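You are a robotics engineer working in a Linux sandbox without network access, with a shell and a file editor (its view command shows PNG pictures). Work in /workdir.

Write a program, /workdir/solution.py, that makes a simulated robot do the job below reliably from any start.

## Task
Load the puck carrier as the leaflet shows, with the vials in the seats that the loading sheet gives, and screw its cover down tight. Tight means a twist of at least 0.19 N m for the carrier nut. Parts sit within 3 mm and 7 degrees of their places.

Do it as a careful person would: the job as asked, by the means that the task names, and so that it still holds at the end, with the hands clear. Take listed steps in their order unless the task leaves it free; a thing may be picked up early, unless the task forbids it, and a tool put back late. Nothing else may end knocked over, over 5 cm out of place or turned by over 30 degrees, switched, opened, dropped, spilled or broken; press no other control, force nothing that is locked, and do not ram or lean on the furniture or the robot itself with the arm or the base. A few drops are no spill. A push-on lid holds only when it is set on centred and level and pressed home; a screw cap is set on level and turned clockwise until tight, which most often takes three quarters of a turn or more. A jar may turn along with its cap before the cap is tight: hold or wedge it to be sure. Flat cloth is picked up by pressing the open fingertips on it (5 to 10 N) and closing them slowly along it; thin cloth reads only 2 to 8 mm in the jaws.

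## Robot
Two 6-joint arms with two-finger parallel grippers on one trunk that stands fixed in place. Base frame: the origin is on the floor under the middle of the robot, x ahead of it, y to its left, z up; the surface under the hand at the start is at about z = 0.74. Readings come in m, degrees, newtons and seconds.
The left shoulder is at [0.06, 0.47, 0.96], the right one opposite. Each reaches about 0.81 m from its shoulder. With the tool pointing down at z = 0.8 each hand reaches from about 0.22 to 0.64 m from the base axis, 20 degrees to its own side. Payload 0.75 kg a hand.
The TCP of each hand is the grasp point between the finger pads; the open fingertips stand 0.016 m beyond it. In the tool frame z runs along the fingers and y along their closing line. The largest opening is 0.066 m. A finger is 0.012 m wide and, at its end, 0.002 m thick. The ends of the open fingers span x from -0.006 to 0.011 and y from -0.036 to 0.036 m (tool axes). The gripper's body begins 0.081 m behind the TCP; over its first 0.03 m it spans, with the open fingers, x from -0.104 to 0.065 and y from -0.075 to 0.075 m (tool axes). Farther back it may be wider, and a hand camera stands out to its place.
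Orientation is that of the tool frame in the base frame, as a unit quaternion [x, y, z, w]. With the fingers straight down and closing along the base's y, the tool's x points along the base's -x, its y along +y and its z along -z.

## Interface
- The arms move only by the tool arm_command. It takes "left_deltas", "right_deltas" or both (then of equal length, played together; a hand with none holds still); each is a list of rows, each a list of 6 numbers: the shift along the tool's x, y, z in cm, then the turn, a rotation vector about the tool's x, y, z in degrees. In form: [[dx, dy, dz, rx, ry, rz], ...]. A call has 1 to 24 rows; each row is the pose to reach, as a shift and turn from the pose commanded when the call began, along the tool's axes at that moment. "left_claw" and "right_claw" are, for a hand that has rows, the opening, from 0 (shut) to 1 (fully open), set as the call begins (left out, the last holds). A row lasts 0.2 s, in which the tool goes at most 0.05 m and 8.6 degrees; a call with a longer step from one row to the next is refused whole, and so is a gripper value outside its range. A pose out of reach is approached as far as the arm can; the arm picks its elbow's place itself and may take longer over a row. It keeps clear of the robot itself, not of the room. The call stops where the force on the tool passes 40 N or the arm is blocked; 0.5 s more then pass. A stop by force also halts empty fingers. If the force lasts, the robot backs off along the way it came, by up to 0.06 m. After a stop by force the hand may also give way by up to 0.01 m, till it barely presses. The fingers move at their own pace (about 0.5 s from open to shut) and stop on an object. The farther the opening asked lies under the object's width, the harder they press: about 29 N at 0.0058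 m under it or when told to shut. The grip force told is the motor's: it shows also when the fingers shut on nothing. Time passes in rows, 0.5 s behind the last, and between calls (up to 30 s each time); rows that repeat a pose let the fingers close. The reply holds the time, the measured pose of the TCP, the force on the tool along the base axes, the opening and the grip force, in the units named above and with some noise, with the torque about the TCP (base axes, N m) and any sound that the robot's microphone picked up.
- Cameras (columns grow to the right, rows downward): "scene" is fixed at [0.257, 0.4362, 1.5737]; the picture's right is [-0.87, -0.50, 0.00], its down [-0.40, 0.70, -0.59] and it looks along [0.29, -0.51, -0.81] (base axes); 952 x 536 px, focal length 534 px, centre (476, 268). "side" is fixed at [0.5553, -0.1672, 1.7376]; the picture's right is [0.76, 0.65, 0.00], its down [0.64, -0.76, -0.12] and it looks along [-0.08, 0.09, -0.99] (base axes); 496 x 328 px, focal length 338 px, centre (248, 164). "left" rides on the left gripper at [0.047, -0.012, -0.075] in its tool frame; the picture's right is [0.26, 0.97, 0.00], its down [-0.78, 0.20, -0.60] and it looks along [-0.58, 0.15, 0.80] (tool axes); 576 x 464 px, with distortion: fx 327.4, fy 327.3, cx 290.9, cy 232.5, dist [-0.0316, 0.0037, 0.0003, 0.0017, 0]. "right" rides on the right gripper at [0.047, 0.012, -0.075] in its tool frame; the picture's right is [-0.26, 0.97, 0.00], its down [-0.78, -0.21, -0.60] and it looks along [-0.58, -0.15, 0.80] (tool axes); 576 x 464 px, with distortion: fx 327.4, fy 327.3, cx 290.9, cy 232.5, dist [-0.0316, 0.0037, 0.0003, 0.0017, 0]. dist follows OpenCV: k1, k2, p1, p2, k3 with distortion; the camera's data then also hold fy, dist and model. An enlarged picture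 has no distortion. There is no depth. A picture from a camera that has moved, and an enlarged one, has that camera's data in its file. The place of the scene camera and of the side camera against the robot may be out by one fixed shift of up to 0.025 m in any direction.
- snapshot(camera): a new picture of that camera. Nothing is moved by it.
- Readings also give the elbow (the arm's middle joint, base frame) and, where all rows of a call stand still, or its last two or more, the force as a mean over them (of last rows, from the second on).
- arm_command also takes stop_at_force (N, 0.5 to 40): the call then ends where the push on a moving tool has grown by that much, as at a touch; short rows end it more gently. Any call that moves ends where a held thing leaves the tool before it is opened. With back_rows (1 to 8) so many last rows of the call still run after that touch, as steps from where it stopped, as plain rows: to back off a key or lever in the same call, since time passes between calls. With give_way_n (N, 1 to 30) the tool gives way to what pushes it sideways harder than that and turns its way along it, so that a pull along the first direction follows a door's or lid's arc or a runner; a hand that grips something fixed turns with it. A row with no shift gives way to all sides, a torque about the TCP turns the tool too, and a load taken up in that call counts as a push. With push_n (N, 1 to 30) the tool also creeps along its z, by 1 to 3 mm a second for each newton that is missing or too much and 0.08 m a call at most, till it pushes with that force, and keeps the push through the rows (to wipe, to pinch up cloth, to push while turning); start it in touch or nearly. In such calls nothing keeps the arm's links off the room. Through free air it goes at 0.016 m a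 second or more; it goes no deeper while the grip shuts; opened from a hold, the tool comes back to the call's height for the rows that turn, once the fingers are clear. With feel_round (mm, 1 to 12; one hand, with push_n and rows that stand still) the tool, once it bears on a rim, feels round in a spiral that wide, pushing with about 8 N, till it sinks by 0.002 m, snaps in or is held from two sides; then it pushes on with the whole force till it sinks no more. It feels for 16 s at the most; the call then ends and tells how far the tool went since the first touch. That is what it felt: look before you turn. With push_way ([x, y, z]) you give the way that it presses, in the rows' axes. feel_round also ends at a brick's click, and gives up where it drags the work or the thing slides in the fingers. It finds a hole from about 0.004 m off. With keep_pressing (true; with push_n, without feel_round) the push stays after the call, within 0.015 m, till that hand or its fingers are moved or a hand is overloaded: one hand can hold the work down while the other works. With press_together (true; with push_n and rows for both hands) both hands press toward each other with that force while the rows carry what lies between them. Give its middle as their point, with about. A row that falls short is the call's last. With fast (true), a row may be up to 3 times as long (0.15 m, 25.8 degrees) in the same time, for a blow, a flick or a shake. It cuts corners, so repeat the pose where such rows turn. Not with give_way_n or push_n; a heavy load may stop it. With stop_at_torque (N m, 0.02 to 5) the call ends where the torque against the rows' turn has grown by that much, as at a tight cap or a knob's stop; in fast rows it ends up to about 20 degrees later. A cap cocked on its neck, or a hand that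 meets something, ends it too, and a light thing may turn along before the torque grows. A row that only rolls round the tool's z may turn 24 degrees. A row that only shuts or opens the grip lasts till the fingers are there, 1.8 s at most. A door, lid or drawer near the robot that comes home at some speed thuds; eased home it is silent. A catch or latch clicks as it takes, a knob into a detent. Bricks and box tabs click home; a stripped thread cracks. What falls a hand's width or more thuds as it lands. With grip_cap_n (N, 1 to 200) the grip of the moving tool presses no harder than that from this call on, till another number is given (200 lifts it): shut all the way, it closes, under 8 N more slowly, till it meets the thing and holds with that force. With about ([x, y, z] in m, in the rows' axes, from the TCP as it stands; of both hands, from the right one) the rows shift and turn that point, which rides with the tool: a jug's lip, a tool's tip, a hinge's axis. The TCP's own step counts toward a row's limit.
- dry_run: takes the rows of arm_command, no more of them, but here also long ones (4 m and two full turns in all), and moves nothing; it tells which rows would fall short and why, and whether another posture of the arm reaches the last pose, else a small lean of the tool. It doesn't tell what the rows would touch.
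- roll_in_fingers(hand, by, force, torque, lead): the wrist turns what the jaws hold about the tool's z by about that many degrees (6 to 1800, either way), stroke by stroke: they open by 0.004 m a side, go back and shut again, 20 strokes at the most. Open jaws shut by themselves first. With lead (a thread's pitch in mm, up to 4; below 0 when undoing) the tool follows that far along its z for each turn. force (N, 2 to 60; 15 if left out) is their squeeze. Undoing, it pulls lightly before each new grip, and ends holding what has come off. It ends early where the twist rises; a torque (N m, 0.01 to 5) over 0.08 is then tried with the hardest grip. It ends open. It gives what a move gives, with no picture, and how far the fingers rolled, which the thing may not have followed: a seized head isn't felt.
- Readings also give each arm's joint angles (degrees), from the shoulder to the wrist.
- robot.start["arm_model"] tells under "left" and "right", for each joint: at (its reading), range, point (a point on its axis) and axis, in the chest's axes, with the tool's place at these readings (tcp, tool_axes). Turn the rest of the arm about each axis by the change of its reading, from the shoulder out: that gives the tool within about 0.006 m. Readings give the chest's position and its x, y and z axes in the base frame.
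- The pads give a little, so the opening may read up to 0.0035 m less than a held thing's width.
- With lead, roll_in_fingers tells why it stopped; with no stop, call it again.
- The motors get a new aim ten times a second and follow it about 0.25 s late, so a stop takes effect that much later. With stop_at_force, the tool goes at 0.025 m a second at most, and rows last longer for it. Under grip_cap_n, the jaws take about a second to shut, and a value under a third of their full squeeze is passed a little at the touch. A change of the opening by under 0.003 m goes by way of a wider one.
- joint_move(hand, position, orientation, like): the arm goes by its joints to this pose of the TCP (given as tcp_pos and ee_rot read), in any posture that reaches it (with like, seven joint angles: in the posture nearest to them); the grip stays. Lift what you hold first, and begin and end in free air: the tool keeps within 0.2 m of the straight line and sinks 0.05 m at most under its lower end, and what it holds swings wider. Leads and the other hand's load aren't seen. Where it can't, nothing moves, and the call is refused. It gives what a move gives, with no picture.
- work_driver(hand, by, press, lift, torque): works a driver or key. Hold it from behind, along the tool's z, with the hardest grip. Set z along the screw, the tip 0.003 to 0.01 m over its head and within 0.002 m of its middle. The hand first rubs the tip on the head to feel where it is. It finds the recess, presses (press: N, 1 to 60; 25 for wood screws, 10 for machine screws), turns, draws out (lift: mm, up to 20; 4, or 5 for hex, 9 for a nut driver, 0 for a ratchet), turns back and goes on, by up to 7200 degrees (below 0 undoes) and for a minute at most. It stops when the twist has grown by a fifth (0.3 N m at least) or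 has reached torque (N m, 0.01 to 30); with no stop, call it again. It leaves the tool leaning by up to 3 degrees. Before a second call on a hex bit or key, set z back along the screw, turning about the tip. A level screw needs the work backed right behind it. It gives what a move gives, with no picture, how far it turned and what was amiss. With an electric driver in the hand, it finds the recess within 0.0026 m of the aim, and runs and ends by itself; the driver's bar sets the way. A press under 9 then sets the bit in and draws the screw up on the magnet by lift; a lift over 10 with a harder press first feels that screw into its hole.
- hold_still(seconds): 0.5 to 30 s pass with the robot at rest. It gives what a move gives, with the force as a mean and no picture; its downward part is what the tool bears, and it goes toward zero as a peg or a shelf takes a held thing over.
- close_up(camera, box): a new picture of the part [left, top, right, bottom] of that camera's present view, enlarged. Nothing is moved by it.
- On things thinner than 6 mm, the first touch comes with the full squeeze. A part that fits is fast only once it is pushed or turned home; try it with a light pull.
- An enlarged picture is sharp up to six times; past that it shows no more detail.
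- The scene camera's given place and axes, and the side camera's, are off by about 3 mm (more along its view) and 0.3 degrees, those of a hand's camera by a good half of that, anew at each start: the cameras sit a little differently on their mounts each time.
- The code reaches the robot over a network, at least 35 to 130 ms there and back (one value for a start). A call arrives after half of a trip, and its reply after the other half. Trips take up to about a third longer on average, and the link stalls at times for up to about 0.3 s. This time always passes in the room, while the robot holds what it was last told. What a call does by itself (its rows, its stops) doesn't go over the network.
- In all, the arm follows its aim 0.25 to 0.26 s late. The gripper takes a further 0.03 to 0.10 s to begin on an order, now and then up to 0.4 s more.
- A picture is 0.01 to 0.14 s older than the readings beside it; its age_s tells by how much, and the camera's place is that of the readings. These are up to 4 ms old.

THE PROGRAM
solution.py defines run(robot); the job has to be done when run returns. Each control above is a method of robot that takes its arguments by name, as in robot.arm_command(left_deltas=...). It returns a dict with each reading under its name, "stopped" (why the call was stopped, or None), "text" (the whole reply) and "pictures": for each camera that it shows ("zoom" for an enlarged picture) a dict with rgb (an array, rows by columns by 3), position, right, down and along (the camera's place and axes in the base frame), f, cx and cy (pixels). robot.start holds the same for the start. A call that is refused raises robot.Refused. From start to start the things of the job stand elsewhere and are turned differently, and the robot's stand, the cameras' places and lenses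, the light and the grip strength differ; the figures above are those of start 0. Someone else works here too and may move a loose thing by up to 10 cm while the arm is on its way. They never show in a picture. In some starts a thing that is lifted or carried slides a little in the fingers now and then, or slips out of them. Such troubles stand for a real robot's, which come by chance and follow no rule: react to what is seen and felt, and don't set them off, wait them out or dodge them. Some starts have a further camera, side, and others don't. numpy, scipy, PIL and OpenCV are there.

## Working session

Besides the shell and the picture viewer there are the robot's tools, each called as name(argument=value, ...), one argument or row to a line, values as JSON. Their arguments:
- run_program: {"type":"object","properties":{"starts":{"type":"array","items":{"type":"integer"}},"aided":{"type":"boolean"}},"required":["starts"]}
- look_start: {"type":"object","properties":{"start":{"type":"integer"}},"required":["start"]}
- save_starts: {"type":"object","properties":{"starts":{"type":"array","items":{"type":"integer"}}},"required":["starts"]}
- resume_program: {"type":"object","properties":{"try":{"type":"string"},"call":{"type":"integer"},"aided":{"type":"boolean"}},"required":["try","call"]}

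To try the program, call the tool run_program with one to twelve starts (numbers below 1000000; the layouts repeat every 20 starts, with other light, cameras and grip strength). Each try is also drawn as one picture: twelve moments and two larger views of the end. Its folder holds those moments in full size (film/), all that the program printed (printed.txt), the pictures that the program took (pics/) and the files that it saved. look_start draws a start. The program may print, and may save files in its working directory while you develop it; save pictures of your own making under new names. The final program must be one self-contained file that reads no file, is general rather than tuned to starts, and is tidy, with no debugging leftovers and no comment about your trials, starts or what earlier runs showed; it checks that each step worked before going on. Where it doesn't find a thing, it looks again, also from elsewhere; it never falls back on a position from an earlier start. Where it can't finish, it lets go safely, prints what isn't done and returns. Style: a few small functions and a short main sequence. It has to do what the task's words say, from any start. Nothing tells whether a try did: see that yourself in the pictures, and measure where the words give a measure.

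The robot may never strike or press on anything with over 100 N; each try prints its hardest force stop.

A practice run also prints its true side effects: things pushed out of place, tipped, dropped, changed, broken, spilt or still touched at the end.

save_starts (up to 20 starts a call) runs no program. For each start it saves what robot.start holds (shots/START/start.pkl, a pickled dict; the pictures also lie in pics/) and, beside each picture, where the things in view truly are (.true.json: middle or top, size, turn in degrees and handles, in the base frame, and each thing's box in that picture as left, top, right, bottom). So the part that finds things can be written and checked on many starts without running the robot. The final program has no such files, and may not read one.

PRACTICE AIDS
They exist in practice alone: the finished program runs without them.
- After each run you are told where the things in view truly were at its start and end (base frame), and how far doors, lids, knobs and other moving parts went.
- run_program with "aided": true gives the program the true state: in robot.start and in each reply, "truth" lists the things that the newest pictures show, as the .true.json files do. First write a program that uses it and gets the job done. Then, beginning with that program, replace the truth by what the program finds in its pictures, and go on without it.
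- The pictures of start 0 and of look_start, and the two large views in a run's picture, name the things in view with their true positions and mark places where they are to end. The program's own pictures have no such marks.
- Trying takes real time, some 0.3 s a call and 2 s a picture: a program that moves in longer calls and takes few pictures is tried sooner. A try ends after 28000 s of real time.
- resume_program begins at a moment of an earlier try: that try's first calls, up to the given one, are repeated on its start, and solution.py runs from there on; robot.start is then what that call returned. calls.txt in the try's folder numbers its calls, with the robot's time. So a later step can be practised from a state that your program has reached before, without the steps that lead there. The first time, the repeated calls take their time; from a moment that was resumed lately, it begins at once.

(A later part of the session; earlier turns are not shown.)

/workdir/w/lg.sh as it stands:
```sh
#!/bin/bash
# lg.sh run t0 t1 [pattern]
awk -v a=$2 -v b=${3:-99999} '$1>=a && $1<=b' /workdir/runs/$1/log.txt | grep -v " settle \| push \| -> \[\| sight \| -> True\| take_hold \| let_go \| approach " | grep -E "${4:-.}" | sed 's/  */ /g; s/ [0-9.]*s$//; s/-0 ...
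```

run_program(
  starts=[42,43,44,45,46,47,48,49,40,41,1010,2011],
)

```text
start 42: the program ran to its end; ended at 950 s after 734 calls; force stops 0; side effects: none; picture: runs/027_start42/film.png
truly, at the start (base frame, m): puck carrier middle [0.534, -0.035, 0.779], turned -110.0 degrees; orange vial puck middle [0.486, 0.158, 0.763], turned 99.0 degrees; teal vial puck middle [0.455, 0.274, 0.763], turned -69.0 degrees; red sample vial middle [0.635, -0.286, 0.763], turned 87.0 degrees; yellow sample vial middle [0.589, -0.208, 0.763], turned 87.0 degrees; blue sample vial middle [0.581, -0.359, 0.763], turned 87.0 degrees; green sample vial middle [0.639, -0.21, 0.763], turned 87.0 degrees; black sample vial middle [0.585, -0.284, 0.763], turned 87.0 degrees; green sample vial middle [0.583, -0.321, 0.763], turned 87.0 degrees; blue sample vial middle [0.631, -0.362, 0.763], turned 87.0 degrees; red sample vial middle [0.587, -0.246, 0.763], turned 87.0 degrees; yellow sample vial middle [0.633, -0.324, 0.763], turned 87.0 degrees; carrier cover middle [0.595, 0.249, 0.763], turned -75.0 degrees; carrier nut middle [0.524, 0.23, 0.76], turned 105.0 degrees; puck board middle [0.529, 0.232, 0.75], turned -75.0 degrees; vial board middle [0.55, -0.282, 0.746], turned -93.0 degrees
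truly, at the end (base frame, m): puck carrier middle [0.314, 0.005, 0.779], turned -68.0 degrees; orange vial puck middle [0.296, 0.047, 0.763], turned 115.0 degrees; teal vial puck middle [0.331, -0.036, 0.763], turned -69.0 degrees; red sample vial middle [0.306, 0.028, 0.778], turned 148.0 degrees; yellow sample vial middle [0.31, -0.036, 0.778], turned 121.0 degrees; blue sample vial middle [0.347, -0.023, 0.778], turned 117.0 degrees; green sample vial middle [0.3, 0.068, 0.778], turned 179.0 degrees; black sample vial middle [0.317, 0.05, 0.778], turned 130.0 degrees; green sample vial middle [0.324, -0.016, 0.778], turned 161.0 degrees; blue sample vial middle [0.278, 0.058, 0.778], turned 147.0 degrees; red sample vial middle [0.326, -0.056, 0.778], turned 89.0 degrees; yellow sample vial middle [0.281, 0.033, 0.778], turned 141.0 degrees; carrier cover middle [0.313, 0.005, 0.803], turned -68.0 degrees; carrier nut middle [0.314, 0.005, 0.815], turned 5.0 degrees; puck board middle [0.529, 0.232, 0.75], turned -75.0 degrees; vial board middle [0.549, -0.282, 0.746], turned -93.0 degrees
The carrier is loaded and its nut is tight.

start 43: the program ran to its end; ended at 1061 s after 773 calls; force stops 0; side effects: none; picture: runs/027_start43/film.png
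truly, at the start (base frame, m): puck carrier middle [0.528, -0.046, 0.779], turned -99.0 degrees; orange vial puck middle [0.483, 0.165, 0.763], turned 81.0 degrees; teal vial puck middle [0.488, 0.285, 0.763], turned -87.0 degrees; red sample vial middle [0.625, -0.276, 0.763], turned 94.0 degrees; yellow sample vial middle [0.57, -0.203, 0.763], turned 94.0 degrees; blue sample vial middle [0.58, -0.355, 0.763], turned 94.0 degrees; green sample vial middle [0.62, -0.2, 0.763], turned 94.0 degrees; black sample vial middle [0.575, -0.279, 0.763], turned 94.0 degrees; green sample vial middle [0.577, -0.317, 0.763], turned 94.0 degrees; blue sample vial middle [0.629, -0.352, 0.763], turned 94.0 degrees; red sample vial middle [0.573, -0.241, 0.763], turned 94.0 degrees; yellow sample vial middle [0.627, -0.314, 0.763], turned 94.0 degrees; carrier cover middle [0.614, 0.22, 0.763], turned -93.0 degrees; carrier nut middle [0.541, 0.223, 0.76], turned 87.0 degrees; vial board middle [0.54, -0.281, 0.746], turned -86.0 degrees; purple sample vial middle [0.622, -0.238, 0.763], turned 94.0 degrees
truly, at the end (base frame, m): puck carrier middle [0.316, 0.021, 0.779], turned -85.0 degrees; orange vial puck middle [0.312, 0.067, 0.763], turned 94.0 degrees; teal vial puck middle [0.321, -0.023, 0.763], turned -87.0 degrees; red sample vial middle [0.314, 0.046, 0.778], turned 179.0 degrees; yellow sample vial middle [0.301, -0.018, 0.778], turned 126.0 degrees; blue sample vial middle [0.341, -0.015, 0.778], turned 139.0 degrees; green sample vial middle [0.323, 0.085, 0.778], turned -177.0 degrees; black sample vial middle [0.333, 0.062, 0.778], turned 117.0 degrees; green sample vial middle [0.32, -0.002, 0.778], turned 134.0 degrees; blue sample vial middle [0.299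, 0.083, 0.778], turned 147.0 degrees; red sample vial middle [0.309, -0.04, 0.778], turned 88.0 degrees; yellow sample vial middle [0.293, 0.059, 0.778], turned 145.0 degrees; carrier cover middle [0.316, 0.021, 0.803], turned -85.0 degrees; carrier nut middle [0.316, 0.021, 0.815], turned -14.0 degrees; vial board middle [0.54, -0.281, 0.746], turned -87.0 degrees; puck board middle [0.546, 0.223, 0.75], turned -93.0 degrees
The carrier is loaded and its nut is tight.

start 44: the program ran to its end; ended at 994 s after 724 calls; force stops 0; side effects: none; picture: runs/027_start44/film.png
truly, at the start (base frame, m): puck carrier middle [0.524, -0.047, 0.779], turned -95.0 degrees; orange vial puck middle [0.473, 0.163, 0.763], turned 80.0 degrees; teal vial puck middle [0.483, 0.283, 0.763], turned -88.0 degrees; red sample vial middle [0.607, -0.27, 0.763], turned 89.0 degrees; yellow sample vial middle [0.558, -0.194, 0.763], turned 89.0 degrees; blue sample vial middle [0.557, -0.346, 0.763], turned 89.0 degrees; green sample vial middle [0.608, -0.194, 0.763], turned 89.0 degrees; black sample vial middle [0.557, -0.27, 0.763], turned 89.0 degrees; green sample vial middle [0.557, -0.308, 0.763], turned 89.0 degrees; blue sample vial middle [0.607, -0.346, 0.763], turned 89.0 degrees; red sample vial middle [0.558, -0.232, 0.763], turned 89.0 degrees; yellow sample vial middle [0.607, -0.308, 0.763], turned 89.0 degrees; carrier cover middle [0.605, 0.213, 0.763], turned -94.0 degrees; carrier nut middle [0.533, 0.219, 0.76], turned 86.0 degrees; vial board middle [0.522, -0.269, 0.746], turned -91.0 degrees; purple sample vial middle [0.608, -0.232, 0.763], turned 89.0 degrees
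truly, at the end (base frame, m): puck carrier middle [0.321, 0.02, 0.779], turned -153.0 degrees; orange vial puck middle [0.362, 0.041, 0.763], turned 28.0 degrees; teal vial puck middle [0.282, 0.0, 0.763], turned -153.0 degrees; red sample vial middle [0.343, 0.031, 0.778], turned 99.0 degrees; yellow sample vial middle [0.278, 0.021, 0.778], turned 87.0 degrees; blue sample vial middle [0.297, -0.015, 0.778], turned 139.0 degrees; green sample vial middle [0.383, 0.038, 0.778], turned 129.0 degrees; black sample vial middle [0.365, 0.021, 0.778], turned -174.0 degrees; green sample vial middle [0.3, 0.01, 0.778], turned 155.0 degrees; blue sample vial middle [0.371, 0.06, 0.778], turned 107.0 degrees; red sample vial middle [0.261, 0.003, 0.778], turned 140.0 degrees; yellow sample vial middle [0.347, 0.056, 0.778], turned 133.0 degrees; carrier cover middle [0.322, 0.02, 0.803], turned -153.0 degrees; carrier nut middle [0.321, 0.02, 0.815], turned -14.0 degrees; vial board middle [0.52, -0.27, 0.746], turned -91.0 degrees; puck board middle [0.538, 0.218, 0.75], turned -94.0 degrees
The carrier is loaded and its nut is tight.

start 45: the program ran to its end; ended at 1051 s after 812 calls; force stops 0; side effects: none; picture: runs/027_start45/film.png
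truly, at the start (base frame, m): puck carrier middle [0.528, -0.019, 0.779], turned -88.0 degrees; orange vial puck middle [0.478, 0.156, 0.763], turned 79.0 degrees; teal vial puck middle [0.488, 0.276, 0.763], turned -89.0 degrees; red sample vial middle [0.588, -0.274, 0.763], turned 81.0 degrees; yellow sample vial middle [0.55, -0.191, 0.763], turned 81.0 degrees; blue sample vial middle [0.527, -0.341, 0.763], turned 81.0 degrees; green sample vial middle [0.6, -0.199, 0.763], turned 81.0 degrees; black sample vial middle [0.539, -0.266, 0.763], turned 81.0 degrees; green sample vial middle [0.533, -0.304, 0.763], turned 81.0 degrees; blue sample vial middle [0.576, -0.349, 0.763], turned 81.0 degrees; red sample vial middle [0.544, -0.229, 0.763], turned 81.0 degrees; yellow sample vial middle [0.582, -0.311, 0.763], turned 81.0 degrees; carrier cover middle [0.611, 0.205, 0.763], turned -95.0 degrees; carrier nut middle [0.538, 0.211, 0.76], turned 85.0 degrees; vial board middle [0.504, -0.261, 0.746], turned -99.0 degrees; purple sample vial middle [0.594, -0.236, 0.763], turned 81.0 degrees
truly, at the end (base frame, m): puck carrier middle [0.316, -0.005, 0.779], turned -119.0 degrees; orange vial puck middle [0.338, 0.035, 0.763], turned 63.0 degrees; teal vial puck middle [0.295, -0.044, 0.763], turned -117.0 degrees; red sample vial middle [0.329, 0.016, 0.778], turned 110.0 degrees; yellow sample vial middle [0.28, -0.03, 0.778], turned 94.0 degrees; blue sample vial middle [0.315, -0.047, 0.778], turned 118.0 degrees; green sample vial middle [0.357, 0.044, 0.778], turned 134.0 degrees; black sample vial middle [0.353, 0.02, 0.778], turned 155.0 degrees; green sample vial middle [0.304, -0.025, 0.778], turned 163.0 degrees; blue sample vial middle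 [0.335, 0.056, 0.778], turned 128.0 degrees; red sample vial middle [0.276, -0.053, 0.778], turned 149.0 degrees; yellow sample vial middle [0.317, 0.038, 0.778], turned 125.0 degrees; carrier cover middle [0.317, -0.006, 0.803], turned -119.0 degrees; carrier nut middle [0.531, 0.178, 0.76], turned -127.0 degrees; vial board middle [0.504, -0.26, 0.746], turned -99.0 degrees; puck board middle [0.543, 0.211, 0.75], turned -95.0 degrees
Trouble: the left arm was stopped: stopped in row 9 (left hand): the held thing left the tool; the commanded pose is now the measured one.
Trouble: the fingers missed the nut.
Trouble: the fingers missed the nut.
Trouble: the fingers missed the nut.
Trouble: the fingers missed the nut.
Trouble: the fingers missed the nut.
Trouble: the fingers missed the nut.
Trouble: the fingers missed the nut.
Giving up, since a step fails again and again. Not done: nut.

start 46: the program ran to its end; ended at 1134 s after 820 calls; force stops 0; side effects: none; picture: runs/027_start46/film.png
truly, at the start (base frame, m): puck carrier middle [0.543, -0.047, 0.779], turned -90.0 degrees; orange vial puck middle [0.481, 0.162, 0.763], turned 91.0 degrees; teal vial puck middle [0.466, 0.281, 0.763], turned -77.0 degrees; red sample vial middle [0.592, -0.284, 0.763], turned 87.0 degrees; yellow sample vial middle [0.546, -0.206, 0.763], turned 87.0 degrees; blue sample vial middle [0.539, -0.358, 0.763], turned 87.0 degrees; green sample vial middle [0.596, -0.208, 0.763], turned 87.0 degrees; black sample vial middle [0.542, -0.282, 0.763], turned 87.0 degrees; green sample vial middle [0.541, -0.32, 0.763], turned 87.0 degrees; blue sample vial middle [0.589, -0.36, 0.763], turned 87.0 degrees; red sample vial middle [0.544, -0.244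, 0.763], turned 87.0 degrees; yellow sample vial middle [0.591, -0.322, 0.763], turned 87.0 degrees; carrier cover middle [0.601, 0.237, 0.763], turned -83.0 degrees; carrier nut middle [0.528, 0.228, 0.76], turned 97.0 degrees; vial board middle [0.507, -0.28, 0.746], turned -93.0 degrees; puck board middle [0.533, 0.229, 0.75], turned -83.0 degrees
truly, at the end (base frame, m): puck carrier middle [0.314, -0.008, 0.779], turned -108.0 degrees; orange vial puck middle [0.329, 0.035, 0.763], turned 70.0 degrees; teal vial puck middle [0.3, -0.05, 0.763], turned -108.0 degrees; red sample vial middle [0.322, 0.016, 0.778], turned 138.0 degrees; yellow sample vial middle [0.283, -0.037, 0.778], turned 131.0 degrees; blue sample vial middle [0.321, -0.049, 0.778], turned 144.0 degrees; green sample vial middle [0.346, 0.047, 0.778], turned 141.0 degrees; black sample vial middle [0.345, 0.023, 0.778], turned 84.0 degrees; green sample vial middle [0.306, -0.03, 0.778], turned 100.0 degrees; blue sample vial middle [0.323, 0.055, 0.778], turned 136.0 degrees; red sample vial middle [0.283, -0.062, 0.778], turned 172.0 degrees; yellow sample vial middle [0.308, 0.037, 0.778], turned 146.0 degrees; carrier cover middle [0.314, -0.008, 0.803], turned -108.0 degrees; carrier nut middle [0.314, -0.008, 0.815], turned -7.0 degrees; vial board middle [0.507, -0.28, 0.746], turned -93.0 degrees; puck board middle [0.533, 0.229, 0.75], turned -83.0 degrees
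Trouble: the left arm was stopped: stopped in row 20 (left hand): the held thing left the tool; the commanded pose is now the measured one.
The carrier is loaded and its nut is tight.

start 47: the program ran to its end; ended at 977 s after 764 calls; force stops 0; side effects: none; picture: runs/027_start47/film.png
truly, at the start (base frame, m): puck carrier middle [0.54, -0.052, 0.779], turned -81.0 degrees; orange vial puck middle [0.467, 0.149, 0.763], turned 85.0 degrees; teal vial puck middle [0.464, 0.27, 0.763], turned -83.0 degrees; red sample vial middle [0.592, -0.294, 0.763], turned 88.0 degrees; yellow sample vial middle [0.545, -0.217, 0.763], turned 88.0 degrees; blue sample vial middle [0.54, -0.368, 0.763], turned 88.0 degrees; green sample vial middle [0.595, -0.218, 0.763], turned 88.0 degrees; black sample vial middle [0.542, -0.292, 0.763], turned 88.0 degrees; green sample vial middle [0.541, -0.33, 0.763], turned 88.0 degrees; blue sample vial middle [0.59, -0.37, 0.763], turned 88.0 degrees; red sample vial middle [0.544, -0.255, 0.763], turned 88.0 degrees; yellow sample vial middle [0.591, -0.332, 0.763], turned 88.0 degrees; carrier cover middle [0.594, 0.212, 0.763], turned -89.0 degrees; carrier nut middle [0.521, 0.211, 0.76], turned 91.0 degrees; vial board middle [0.507, -0.291, 0.746], turned -92.0 degrees; puck board middle [0.526, 0.211, 0.75], turned -89.0 degrees
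truly, at the end (base frame, m): puck carrier middle [0.312, 0.001, 0.779], turned -81.0 degrees; orange vial puck middle [0.306, 0.045, 0.763], turned 100.0 degrees; teal vial puck middle [0.32, -0.043, 0.763], turned -81.0 degrees; red sample vial middle [0.31, 0.025, 0.778], turned 164.0 degrees; yellow sample vial middle [0.3, -0.04, 0.778], turned 118.0 degrees; blue sample vial middle [0.339, -0.034, 0.778], turned 132.0 degrees; green sample vial middle [0.315, 0.065, 0.778], turned 167.0 degrees; black sample vial middle [0.327, 0.043, 0.778], turned 110.0 degrees; green sample vial middle [0.318, -0.022, 0.778], turned 132.0 degrees; blue sample vial middle [0.291, 0.06, 0.778], turned 145.0 degrees; red sample vial middle [0.31, -0.062, 0.778], turned 82.0 degrees; yellow sample vial middle [0.287, 0.035, 0.778], turned 141.0 degrees; carrier cover middle [0.312, 0.001, 0.803], turned -81.0 degrees; carrier nut middle [0.312, 0.001, 0.815], turned -6.0 degrees; vial board middle [0.507, -0.291, 0.746], turned -92.0 degrees; puck board middle [0.526, 0.211, 0.75], turned -89.0 degrees
The carrier is loaded and its nut is tight.

start 48: the program ran to its end; ended at 1005 s after 723 calls; force stops 0; side effects: none; picture: runs/027_start48/film.png
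truly, at the start (base frame, m): puck carrier middle [0.527, -0.047, 0.779], turned -97.0 degrees; orange vial puck middle [0.461, 0.172, 0.763], turned 75.0 degrees; teal vial puck middle [0.479, 0.291, 0.763], turned -93.0 degrees; red sample vial middle [0.628, -0.272, 0.763], turned 88.0 degrees; yellow sample vial middle [0.58, -0.195, 0.763], turned 88.0 degrees; blue sample vial middle [0.576, -0.347, 0.763], turned 88.0 degrees; green sample vial middle [0.63, -0.196, 0.763], turned 88.0 degrees; black sample vial middle [0.578, -0.271, 0.763], turned 88.0 degrees; green sample vial middle [0.577, -0.309, 0.763], turned 88.0 degrees; blue sample vial middle [0.626, -0.348, 0.763], turned 88.0 degrees; red sample vial middle [0.579, -0.233, 0.763], turned 88.0 degrees; yellow sample vial middle [0.627, -0.31, 0.763], turned 88.0 degrees; carrier cover middle [0.596, 0.212, 0.763], turned -99.0 degrees; carrier nut middle [0.524, 0.223, 0.76], turned 81.0 degrees; vial board middle [0.543, -0.27, 0.746], turned -92.0 degrees; puck board middle [0.529, 0.222, 0.75], turned -99.0 degrees
truly, at the end (base frame, m): puck carrier middle [0.321, 0.026, 0.779], turned -80.0 degrees; orange vial puck middle [0.312, 0.071, 0.763], turned 101.0 degrees; teal vial puck middle [0.329, -0.017, 0.763], turned -83.0 degrees; red sample vial middle [0.316, 0.051, 0.778], turned 165.0 degrees; yellow sample vial middle [0.308, -0.013, 0.778], turned 122.0 degrees; blue sample vial middle [0.347, -0.008, 0.778], turned 131.0 degrees; green sample vial middle [0.321, 0.091, 0.778], turned 168.0 degrees; black sample vial middle [0.334, 0.069, 0.778], turned 111.0 degrees; green sample vial middle [0.326, 0.004, 0.778], turned 120.0 degrees; blue sample vial middle [0.298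, 0.085, 0.778], turned 142.0 degrees; red sample vial middle [0.318, -0.035, 0.778], turned -177.0 degrees; yellow sample vial middle [0.294, 0.061, 0.778], turned 141.0 degrees; carrier cover middle [0.321, 0.027, 0.803], turned -80.0 degrees; carrier nut middle [0.32, 0.026, 0.815], turned -18.0 degrees; puck board middle [0.529, 0.222, 0.75], turned -99.0 degrees; vial board middle [0.543, -0.27, 0.746], turned -91.0 degrees
The carrier is loaded and its nut is tight.

start 49: the program ran to its end; ended at 961 s after 702 calls; force stops 0; side effects: none; picture: runs/027_start49/film.png
truly, at the start (base frame, m): puck carrier middle [0.531, -0.02, 0.779], turned -100.0 degrees; orange vial puck middle [0.487, 0.172, 0.763], turned 85.0 degrees; teal vial puck middle [0.485, 0.292, 0.763], turned -83.0 degrees; red sample vial middle [0.593, -0.287, 0.763], turned 86.0 degrees; yellow sample vial middle [0.549, -0.207, 0.763], turned 86.0 degrees; blue sample vial middle [0.538, -0.359, 0.763], turned 86.0 degrees; green sample vial middle [0.599, -0.211, 0.763], turned 86.0 degrees; black sample vial middle [0.543, -0.283, 0.763], turned 86.0 degrees; green sample vial middle [0.541, -0.321, 0.763], turned 86.0 degrees; blue sample vial middle [0.588, -0.363, 0.763], turned 86.0 degrees; red sample vial middle [0.546, -0.245, 0.763], turned 86.0 degrees; yellow sample vial middle [0.591, -0.325, 0.763], turned 86.0 degrees; carrier cover middle [0.614, 0.234, 0.763], turned -89.0 degrees; carrier nut middle [0.541, 0.233, 0.76], turned 91.0 degrees; vial board middle [0.509, -0.281, 0.746], turned -94.0 degrees; purple sample vial middle [0.596, -0.249, 0.763], turned 86.0 degrees
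truly, at the end (base frame, m): puck carrier middle [0.315, 0.022, 0.779], turned -70.0 degrees; orange vial puck middle [0.301, 0.065, 0.763], turned 110.0 degrees; teal vial puck middle [0.331, -0.019, 0.763], turned -69.0 degrees; red sample vial middle [0.308, 0.045, 0.778], turned 170.0 degrees; yellow sample vial middle [0.31, -0.02, 0.778], turned 119.0 degrees; blue sample vial middle [0.347, -0.006, 0.778], turned 129.0 degrees; green sample vial middle [0.307, 0.086, 0.778], turned -173.0 degrees; black sample vial middle [0.322, 0.066, 0.778], turned 115.0 degrees; green sample vial middle [0.323, 0.001, 0.778], turned 129.0 degrees; blue sample vial middle [0.284, 0.077, 0.778], turned 143.0 degrees; red sample vial middle [0.326, -0.039, 0.778], turned 88.0 degrees; yellow sample vial middle [0.284, 0.053, 0.778], turned 137.0 degrees; carrier cover middle [0.316, 0.022, 0.803], turned -70.0 degrees; carrier nut middle [0.315, 0.022, 0.815], turned -7.0 degrees; vial board middle [0.508, -0.281, 0.746], turned -94.0 degrees; puck board middle [0.546, 0.233, 0.75], turned -89.0 degrees
The carrier is loaded and its nut is tight.

start 40: the program ran to its end; ended at 1049 s after 782 calls; force stops 0; side effects: none; picture: runs/027_start40/film.png
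truly, at the start (base frame, m): puck carrier middle [0.541, -0.036, 0.779], turned -94.0 degrees; orange vial puck middle [0.48, 0.158, 0.763], turned 89.0 degrees; teal vial puck middle [0.468, 0.277, 0.763], turned -79.0 degrees; red sample vial middle [0.627, -0.267, 0.763], turned 91.0 degrees; yellow sample vial middle [0.575, -0.192, 0.763], turned 91.0 degrees; blue sample vial middle [0.579, -0.344, 0.763], turned 91.0 degrees; green sample vial middle [0.625, -0.191, 0.763], turned 91.0 degrees; black sample vial middle [0.577, -0.268, 0.763], turned 91.0 degrees; green sample vial middle [0.578, -0.306, 0.763], turned 91.0 degrees; blue sample vial middle [0.629, -0.343, 0.763], turned 91.0 degrees; red sample vial middle [0.576, -0.23, 0.763], turned 91.0 degrees; yellow sample vial middle [0.628, -0.305, 0.763], turned 91.0 degrees; carrier cover middle [0.601, 0.23, 0.763], turned -85.0 degrees; carrier nut middle [0.529, 0.223, 0.76], turned 95.0 degrees; vial board middle [0.542, -0.269, 0.746], turned -89.0 degrees; purple sample vial middle [0.626, -0.229, 0.763], turned 91.0 degrees
truly, at the end (base frame, m): puck carrier middle [0.312, 0.008, 0.779], turned -93.0 degrees; orange vial puck middle [0.314, 0.053, 0.763], turned 88.0 degrees; teal vial puck middle [0.309, -0.037, 0.763], turned -90.0 degrees; red sample vial middle [0.314, 0.033, 0.778], turned 156.0 degrees; yellow sample vial middle [0.29, -0.03, 0.778], turned 125.0 degrees; blue sample vial middle [0.329, -0.031, 0.778], turned 140.0 degrees; green sample vial middle [0.327, 0.07, 0.778], turned 159.0 degrees; black sample vial middle [0.334, 0.046, 0.778], turned 113.0 degrees; green sample vial middle [0.309, -0.016, 0.778], turned 125.0 degrees; blue sample vial middle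 [0.302, 0.071, 0.778], turned 144.0 degrees; red sample vial middle [0.297, -0.054, 0.778], turned -173.0 degrees; yellow sample vial middle [0.294, 0.047, 0.778], turned 129.0 degrees; carrier cover middle [0.311, 0.007, 0.803], turned -93.0 degrees; carrier nut middle [0.312, 0.008, 0.815], turned -6.0 degrees; vial board middle [0.542, -0.269, 0.746], turned -89.0 degrees; puck board middle [0.534, 0.223, 0.75], turned -85.0 degrees
The carrier is loaded and its nut is tight.

start 41: the program ran to its end; ended at 978 s after 705 calls; force stops 0; side effects: none; picture: runs/027_start41/film.png
truly, at the start (base frame, m): puck carrier middle [0.538, -0.049, 0.779], turned -92.0 degrees; orange vial puck middle [0.475, 0.179, 0.763], turned 92.0 degrees; teal vial puck middle [0.459, 0.298, 0.763], turned -76.0 degrees; red sample vial middle [0.596, -0.269, 0.763], turned 91.0 degrees; yellow sample vial middle [0.545, -0.194, 0.763], turned 91.0 degrees; blue sample vial middle [0.548, -0.346, 0.763], turned 91.0 degrees; green sample vial middle [0.595, -0.193, 0.763], turned 91.0 degrees; black sample vial middle [0.546, -0.27, 0.763], turned 91.0 degrees; green sample vial middle [0.547, -0.308, 0.763], turned 91.0 degrees; blue sample vial middle [0.598, -0.345, 0.763], turned 91.0 degrees; red sample vial middle [0.545, -0.232, 0.763], turned 91.0 degrees; yellow sample vial middle [0.597, -0.307, 0.763], turned 91.0 degrees; carrier cover middle [0.594, 0.255, 0.763], turned -82.0 degrees; carrier nut middle [0.521, 0.245, 0.76], turned 98.0 degrees; puck board middle [0.526, 0.246, 0.75], turned -82.0 degrees; vial board middle [0.511, -0.271, 0.746], turned -89.0 degrees
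truly, at the end (base frame, m): puck carrier middle [0.314, 0.019, 0.779], turned -70.0 degrees; orange vial puck middle [0.299, 0.061, 0.763], turned 109.0 degrees; teal vial puck middle [0.331, -0.023, 0.763], turned -70.0 degrees; red sample vial middle [0.305, 0.042, 0.778], turned 54.0 degrees; yellow sample vial middle [0.31, -0.024, 0.778], turned 121.0 degrees; blue sample vial middle [0.347, -0.01, 0.778], turned 140.0 degrees; green sample vial middle [0.305, 0.082, 0.778], turned 179.0 degrees; black sample vial middle [0.32, 0.062, 0.778], turned 125.0 degrees; green sample vial middle [0.324, -0.003, 0.778], turned 142.0 degrees; blue sample vial middle [0.282, 0.074, 0.778], turned 143.0 degrees; red sample vial middle [0.325, -0.043, 0.778], turned 105.0 degrees; yellow sample vial middle [0.282, 0.049, 0.778], turned 142.0 degrees; carrier cover middle [0.314, 0.019, 0.803], turned -70.0 degrees; carrier nut middle [0.314, 0.019, 0.815], turned -7.0 degrees; vial board middle [0.511, -0.271, 0.746], turned -89.0 degrees; puck board middle [0.526, 0.246, 0.75], turned -82.0 degrees
The carrier is loaded and its nut is tight.

start 1010: the program ran to its end; ended at 1042 s after 766 calls; force stops 0; side effects: none; picture: runs/027_start1010/film.png
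truly, at the start (base frame, m): puck carrier middle [0.539, -0.031, 0.779], turned -65.0 degrees; orange vial puck middle [0.479, 0.158, 0.763], turned 84.0 degrees; teal vial puck middle [0.48, 0.278, 0.763], turned -84.0 degrees; red sample vial middle [0.625, -0.293, 0.763], turned 95.0 degrees; yellow sample vial middle [0.568, -0.221, 0.763], turned 95.0 degrees; blue sample vial middle [0.582, -0.373, 0.763], turned 95.0 degrees; green sample vial middle [0.618, -0.217, 0.763], turned 95.0 degrees; black sample vial middle [0.575, -0.297, 0.763], turned 95.0 degrees; green sample vial middle [0.578, -0.335, 0.763], turned 95.0 degrees; blue sample vial middle [0.631, -0.368, 0.763], turned 95.0 degrees; red sample vial middle [0.571, -0.259, 0.763], turned 95.0 degrees; yellow sample vial middle [0.628, -0.33, 0.763], turned 95.0 degrees; carrier cover middle [0.608, 0.218, 0.763], turned -90.0 degrees; carrier nut middle [0.535, 0.218, 0.76], turned 90.0 degrees; puck board middle [0.54, 0.218, 0.75], turned -90.0 degrees; vial board middle [0.54, -0.3, 0.746], turned -85.0 degrees
truly, at the end (base frame, m): puck carrier middle [0.315, -0.007, 0.779], turned -34.0 degrees; orange vial puck middle [0.278, 0.019, 0.763], turned 146.0 degrees; teal vial puck middle [0.352, -0.031, 0.763], turned -33.0 degrees; red sample vial middle [0.295, 0.007, 0.778], turned 95.0 degrees; yellow sample vial middle [0.336, -0.044, 0.778], turned 124.0 degrees; blue sample vial middle [0.357, -0.011, 0.778], turned 138.0 degrees; green sample vial middle [0.272, 0.038, 0.778], turned 92.0 degrees; black sample vial middle [0.295, 0.032, 0.778], turned 165.0 degrees; green sample vial middle [0.334, -0.02, 0.778], turned 156.0 degrees; blue sample vial middle [0.257, 0.018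, 0.778], turned 156.0 degrees; red sample vial middle [0.36, -0.05, 0.778], turned 58.0 degrees; yellow sample vial middle [0.272, -0.001, 0.778], turned 155.0 degrees; carrier cover middle [0.316, -0.007, 0.803], turned -34.0 degrees; carrier nut middle [0.315, -0.007, 0.815], turned -8.0 degrees; vial board middle [0.539, -0.3, 0.746], turned -85.0 degrees; puck board middle [0.54, 0.218, 0.75], turned -90.0 degrees
The carrier is loaded and its nut is tight.

start 2011: the program ran to its end; ended at 1036 s after 784 calls; force stops 0; side effects: none; picture: runs/027_start2011/film.png
truly, at the start (base frame, m): puck carrier middle [0.529, -0.053, 0.779], turned -82.0 degrees; orange vial puck middle [0.488, 0.182, 0.763], turned 98.0 degrees; teal vial puck middle [0.46, 0.299, 0.763], turned -70.0 degrees; red sample vial middle [0.621, -0.287, 0.763], turned 90.0 degrees; yellow sample vial middle [0.571, -0.212, 0.763], turned 90.0 degrees; blue sample vial middle [0.571, -0.364, 0.763], turned 90.0 degrees; green sample vial middle [0.621, -0.211, 0.763], turned 90.0 degrees; black sample vial middle [0.571, -0.288, 0.763], turned 90.0 degrees; green sample vial middle [0.571, -0.326, 0.763], turned 90.0 degrees; blue sample vial middle [0.621, -0.363, 0.763], turned 90.0 degrees; red sample vial middle [0.571, -0.25, 0.763], turned 90.0 degrees; yellow sample vial middle [0.621, -0.325, 0.763], turned 90.0 degrees; carrier cover middle [0.598, 0.271, 0.763], turned -76.0 degrees; carrier nut middle [0.527, 0.254, 0.76], turned 104.0 degrees; puck board middle [0.532, 0.255, 0.75], turned -76.0 degrees; vial board middle [0.536, -0.288, 0.746], turned -90.0 degrees
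truly, at the end (base frame, m): puck carrier middle [0.312, 0.013, 0.779], turned -91.0 degrees; orange vial puck middle [0.314, 0.059, 0.763], turned 90.0 degrees; teal vial puck middle [0.311, -0.031, 0.763], turned -89.0 degrees; red sample vial middle [0.313, 0.038, 0.778], turned 157.0 degrees; yellow sample vial middle [0.291, -0.024, 0.778], turned 114.0 degrees; blue sample vial middle [0.331, -0.024, 0.778], turned 133.0 degrees; green sample vial middle [0.326, 0.076, 0.778], turned 159.0 degrees; black sample vial middle [0.333, 0.052, 0.778], turned 103.0 degrees; green sample vial middle [0.311, -0.009, 0.778], turned 126.0 degrees; blue sample vial middle [0.302, 0.076, 0.778], turned 146.0 degrees; red sample vial middle [0.299, -0.048, 0.778], turned -172.0 degrees; yellow sample vial middle [0.293, 0.053, 0.778], turned 131.0 degrees; carrier cover middle [0.312, 0.013, 0.803], turned -91.0 degrees; carrier nut middle [0.312, 0.013, 0.815], turned 0.0 degrees; vial board middle [0.535, -0.288, 0.746], turned -90.0 degrees; puck board middle [0.532, 0.255, 0.75], turned -76.0 degrees
The carrier is loaded and its nut is tight.
```

```bash
cd /workdir; cp -r w/src w/src_027; grep -n '!!' runs/027_*/log.txt | sed 's/  */ /g' | cut -c1-120; t=$(grep '!!' runs/027_start45/log.txt | head -1 | awk '{print $1}'); W=150 w/lg.sh 027_start45 $(python3 -c "print($t-8)") $(python3 -c "print($t+70)") | head -90
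```

```text
runs/027_start45/log.txt:1608: 824.2 !! Trouble('the left arm was stopped: stopped in row 9 (left hand): the held thing 
runs/027_start45/log.txt:1647: 854.1 !! Trouble('the fingers missed the nut')
runs/027_start45/log.txt:1686: 884.8 !! Trouble('the fingers missed the nut')
runs/027_start45/log.txt:1725: 915.0 !! Trouble('the fingers missed the nut')
runs/027_start45/log.txt:1765: 946.8 !! Trouble('the fingers missed the nut')
runs/027_start45/log.txt:1804: 976.9 !! Trouble('the fingers missed the nut')
runs/027_start45/log.txt:1843:1006.9 !! Trouble('the fingers missed the nut')
runs/027_start45/log.txt:1882:1038.4 !! Trouble('the fingers missed the nut')
runs/027_start45/log.txt:1883:1038.4 !! Trouble('a step fails again and again')
runs/027_start46/log.txt:92: 104.9 !! Trouble('the left arm was stopped: stopped in row 20 (left hand): the held thing l
 816.3 steer [-0.3 -1.4 -7.8] left [-0.7 -0.4 -1] F [0.9 0.1 0.5] w 40.9 pl 25 72 47
 817.3 steer [-0.7 -0.4 -8] left [0 -0.2 -0.1] F [0.2 -0.4 1.3] w 40.9 pl 25 72 47
 818.3 claw call#646 0 -> 23.8 21.5
 821.2 steer [0 0 40] left [0 1 4.4] F [-0.3 0.2 -1.8] w 23.8 pl 25 72 47
 821.2 put_in left nut carrier [0 0 71.5 11.3 0] ([0 0 4.8])
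 821.2 stand_by right nut carrier [0 0 71.5 11.3 0]
 821.2 move right [215.4 -190.3 941.8 -119.1 156]
 821.9 move left [536.3 204.5 885 150.7 178.2] [313.9 -13.3 885 70.7 179.1] [313.9 -13.3 857.9 70.7 179.1]
 824.2 TEXT arm_command stopped in row 9 (left hand): the held thing left the tool; the commanded pose is now the measured one ['stopped in row 9 (lef
 824.2 !! Trouble('the left arm was stopped: stopped in row 9 (left hand): the held thing left the tool; the commanded pose is now the measured one')
 824.2 draw_back left
 825.1 claw call#650 7 -> 6 0.1
 825.9 steer [0 0 0] left [-0.1 0 0.1] F [-1.5 0.8 0.5] w 6 pl 25 72 47
 827.1 claw call#652 66 -> 66.1 0.1
 827.1 draw_back right
 827.9 claw call#653 66 -> 65.7 0.1
 828.6 steer [0 0 0] left [0 0.1 0] F [0.3 0.6 0.6] w 65.7 pl 26 73 39
 829.4 claw call#655 66 -> 65.7 0.1
 829.4 find left carrier
 829.4 move left [498.1 161.5 895.8 135.7 179.3] [285.5 42.7 913.7 117.8 175] [285.5 42.7 913.7 117.8 175]
 832.6 locate c592 P194 carrier (40, 12) r=0.53 [313 -14.1 744.7 -120.2 0.5] d [2.4 -0.3 1.6 0.2 0.3 0.2]
 832.6 draw_near left carrier 5.00 45
 832.6 retrieve left nut (carrier,orange puck,blue vial,yellow vial,red vial,black vial,green vial,teal puck,blue vial,green vial,yellow vial,red vial
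 832.6 find left nut
 832.6 move left [285.6 41.6 905.6 117.5 176.1] [460.1 188.2 885 144.8 175] [460.1 188.2 868.2 144.8 175]
 838.1 locate c593 P195 nut (120, 180) r=0.56 [548.4 164.3 723.1 -44.2 0.1] d [36.7 37.5 -16.4 0 0 0]
 838.1 locate c594 P195 nut (120, 180) r=0.46 [549.1 166 733.9 -0.9 36.6] d [10.1 39.2 -27.9 23.5 2.4 34]
 838.1 set_nut left nut carrier [0 0 71.5 0 0] @call 659 c595
 838.1 pick_up left nut 
 838.1 find left nut
 838.1 move left [461.2 187.2 885 145.1 173.7] [511.3 187.6 885 148 175] [511.3 187.6 851.8 148 175]
 844.7 locate c596 P196 nut (40, 12) r=0.51 [536.1 168.6 737 -44.2 0.1] d [-11.9 -5.5 13.9 0 0 0]
 844.7 move left [509.6 185.8 885 147.8 174.9] [537.3 167.8 885 147.7 180] [537.3 167.8 784 147.7 180]
 847.4 locate c597 P197 nut (20, 6) r=0.52 [531.9 171.1 744.7 -32.3 0] d [-4.9 -0.2 7.7 0 0 0]
 847.4 move left [533.1 170.3 791.7 147.6 180]
 848.4 locate c598 P198 nut (20, 6) r=0.51 [532.2 170.8 743.8 -32.4 0] d [0.5 0 -1 0 0 0]
 849.6 claw call#666 41 -> 41 0
 849.6 move left [533.5 170 785.8 147.6 180]
 851.4 steer [-1.6 -1.4 -10.1] left [-1.7 0.3 0] F [0.7 0.3 0.5] w 41 pl 25 72 47
 852.4 steer [-1.7 0.3 -9] left [0.3 1.1 -0.1] F [0.7 -0.6 0.8] w 41 pl 25 72 47
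 853.4 steer [0.3 1.1 -7.1] left [0 1.1 -6.3] F [-2 0.5 13] w 40.8 pl 25 72 47
 854.1 !! Trouble('the fingers missed the nut')
 854.1 draw_back left
 855.1 claw call#672 47.7 -> 47.9 0
 858.1 steer [0 0 70] left [-3.3 -2.2 3.2] F [0.2 -0.7 -2.3] w 48 pl 28 72 47
 858.9 claw call#674 66 -> 66.1 0.1
 858.9 draw_back right
 859.7 claw call#675 66 -> 65.7 0.1
 860.4 steer [0 0 0] left [0 0 0] F [0.3 -0.3 -0.4] w 65.7 pl 26 73 39
 861.2 claw call#677 66 -> 65.7 0.1
 861.2 find left carrier
 861.2 move left [535.6 167.8 885 147.1 178.7] [283.2 40.6 915.2 117.5 175] [283.2 40.6 915.2 117.5 175]
 865.2 locate c599 P199 carrier (40, 12) r=0.53 [311.9 -14.1 744.8 -120 0] d [-0.4 -0.1 0.2 0 0 0.2]
 865.2 draw_near left carrier 5.00 45
 865.2 retrieve left nut (carrier,orange puck,blue vial,yellow vial,red vial,black vial,green vial,teal puck,blue vial,green vial,yellow vial,red vial
 865.2 find left nut
 865.2 move left [286.8 42.9 918.3 117.3 174.4] [495.2 194.3 885 147.6 175] [495.2 194.3 872.5 147.6 175]
 869.2 locate c600 P200 nut (120, 180) r=0.55 [540.2 166.7 732 -32.4 0] d [8.9 0.8 -7.5 0 0 0]
 869.2 locate c601 P200 nut (120, 180) r=0.49 [543.1 167.7 740.9 -8.4 35.1] d [-4.7 3.2 -6.4 13.3 4.7 19]
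 869.2 set_nut left nut carrier [0 0 71.5 0 0] @call 681 c602
 869.2 pick_up left nut 
 869.2 find left nut
 869.2 move left [487.8 194.7 885 147.7 175.9] [503.1 190.2 885 147.7 175] [503.1 190.2 860.7 147.7 175]
 875.5 locate c603 P201 nut (40, 12) r=0.56 [537.4 168 734.7 -32.4 0] d [-3 -0.4 2.7 0 0 0]
 875.5 move left [504.6 187.7 885 147.8 174.9] [538.7 167.2 885 147.7 180] [538.7 167.2 781.7 147.7 180]
 878 locate c604 P202 nut (20, 6) r=0.50 [531.6 171.2 745.1 -32.3 0] d [-6.6 -0.4 10.4 0 0 0]
 878 move left [532.9 170.4 792.1 147.6 180]
 879.1 locate c605 P203 nut (20, 6) r=0.50 [532.2 170.8 743.9 -32.4 0] d [0.7 -0.1 -1.2 0 0 0]
 880.3 claw call#688 41 -> 40.9 0
 880.3 move left [533.5 170 785.9 147.6 180]
 882.1 steer [-1.1 0.3 -8.9] left [-0.2 1.6 -0.5] F [1.5 -0.9 0.5] w 40.9 pl 28 72 47
 883.1 steer [-0.2 1.6 -9.5] left [0.2 1.7 -0.1] F [0.4 -0.2 0.6] w 40.9 pl 28 72 47
 884 steer [0.2 1.7 -7.1] left [0.1 1.3 -6.1] F [-2.5 0.8 12.1] w 40.8 pl 28 72 47
 884.8 !! Trouble('the fingers missed the nut')
 884.8 draw_back left
 885.8 claw call#694 47.8 -> 47.2 0
 888.8 steer [0 0 70] left [-1.8 0.2 5.2] F [-0.6 -0.6 -1.8] w 47.7 pl 28 72 47
 889.7 claw call#696 66 -> 65.2 0
 889.7 draw_back right
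 890.5 claw call#697 66 -> 65.7 0.1
 891.3 steer [0 0 0] left [0 0 0] F [-0.6 -0.5 -0.2] w 65.7 pl 26 73 39
 892 claw call#699 66 -> 65.7 0
 892 find left carrier
 892 move left [534.1 164.7 885 147.6 178.8] [283.1 40.9 915.4 117.5 175] [283.1 40.9 915.4 117.5 175]
```

```bash
cd /workdir && W=150 w/lg.sh 027_start45 800 816 locate; cat w/t18.py; python3 - <<'EOF'
import cv2,numpy as np
ims=[cv2.imread(f'/workdir/runs/027_start45/raw/{n}.png') for n in(193,195,196,198)]
cv2.imwrite('/workdir/w/a.png',np.vstack([np.hstack(ims[:2]),np.hstack(ims[2:])]))
EOF
```

```text
 802.9 locate c580 P190 carrier (20, 6) r=0.49 [314 -11.4 742.9 -120.4 0.4] d [-0.7 0.1 -0.4 -0.3 0.2 0.1]
 802.9 locate c582 P191 carrier (45, 12) r=0.55 [341.8 -21.9 748 -125.5 0.7] d [-5.4 28.4 5 0.5 -0.4 -5.1]
 802.9 locate c584 P190 cover (6, 10) r=0.52 [314.4 -13 800.6 -120.2 0.3] d [0.7 0.4 -0.5 0 0.3 0.2]
 802.9 locate c586 P191 cover (6, 10) r=0.57 [314.9 -12.5 800.2 -120.4 0.1] d [0 0.6 -0.8 0 0.1 0]
 809.9 locate c590 P192 nut (40, 12) r=0.49 [531.4 208.4 763.5 0 0] d [2.8 -5.5 11.5 0 0 0]
 812.4 locate c591 P193 nut (20, 6) r=0.50 [534.6 206.6 757.1 -29 0] d [3.6 -0.1 -6.4 0 0 0]
exec(open('/workdir/w/lib.py').read())
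ims=[]
for x in sys.argv[1:]:
    if '_' in x: run=x;continue
    n,a,kw=load_case(run,int(x));p,t=a[:2];r,F=locate(*a,**kw);t.pose=F
    ims.append(crop(p,t.pose,(0,0,t.face/2),max(70,3*t.radius),[t] if os.environ.get('OV') else [],n=390));print(x,r)
grid(ims,4)
```

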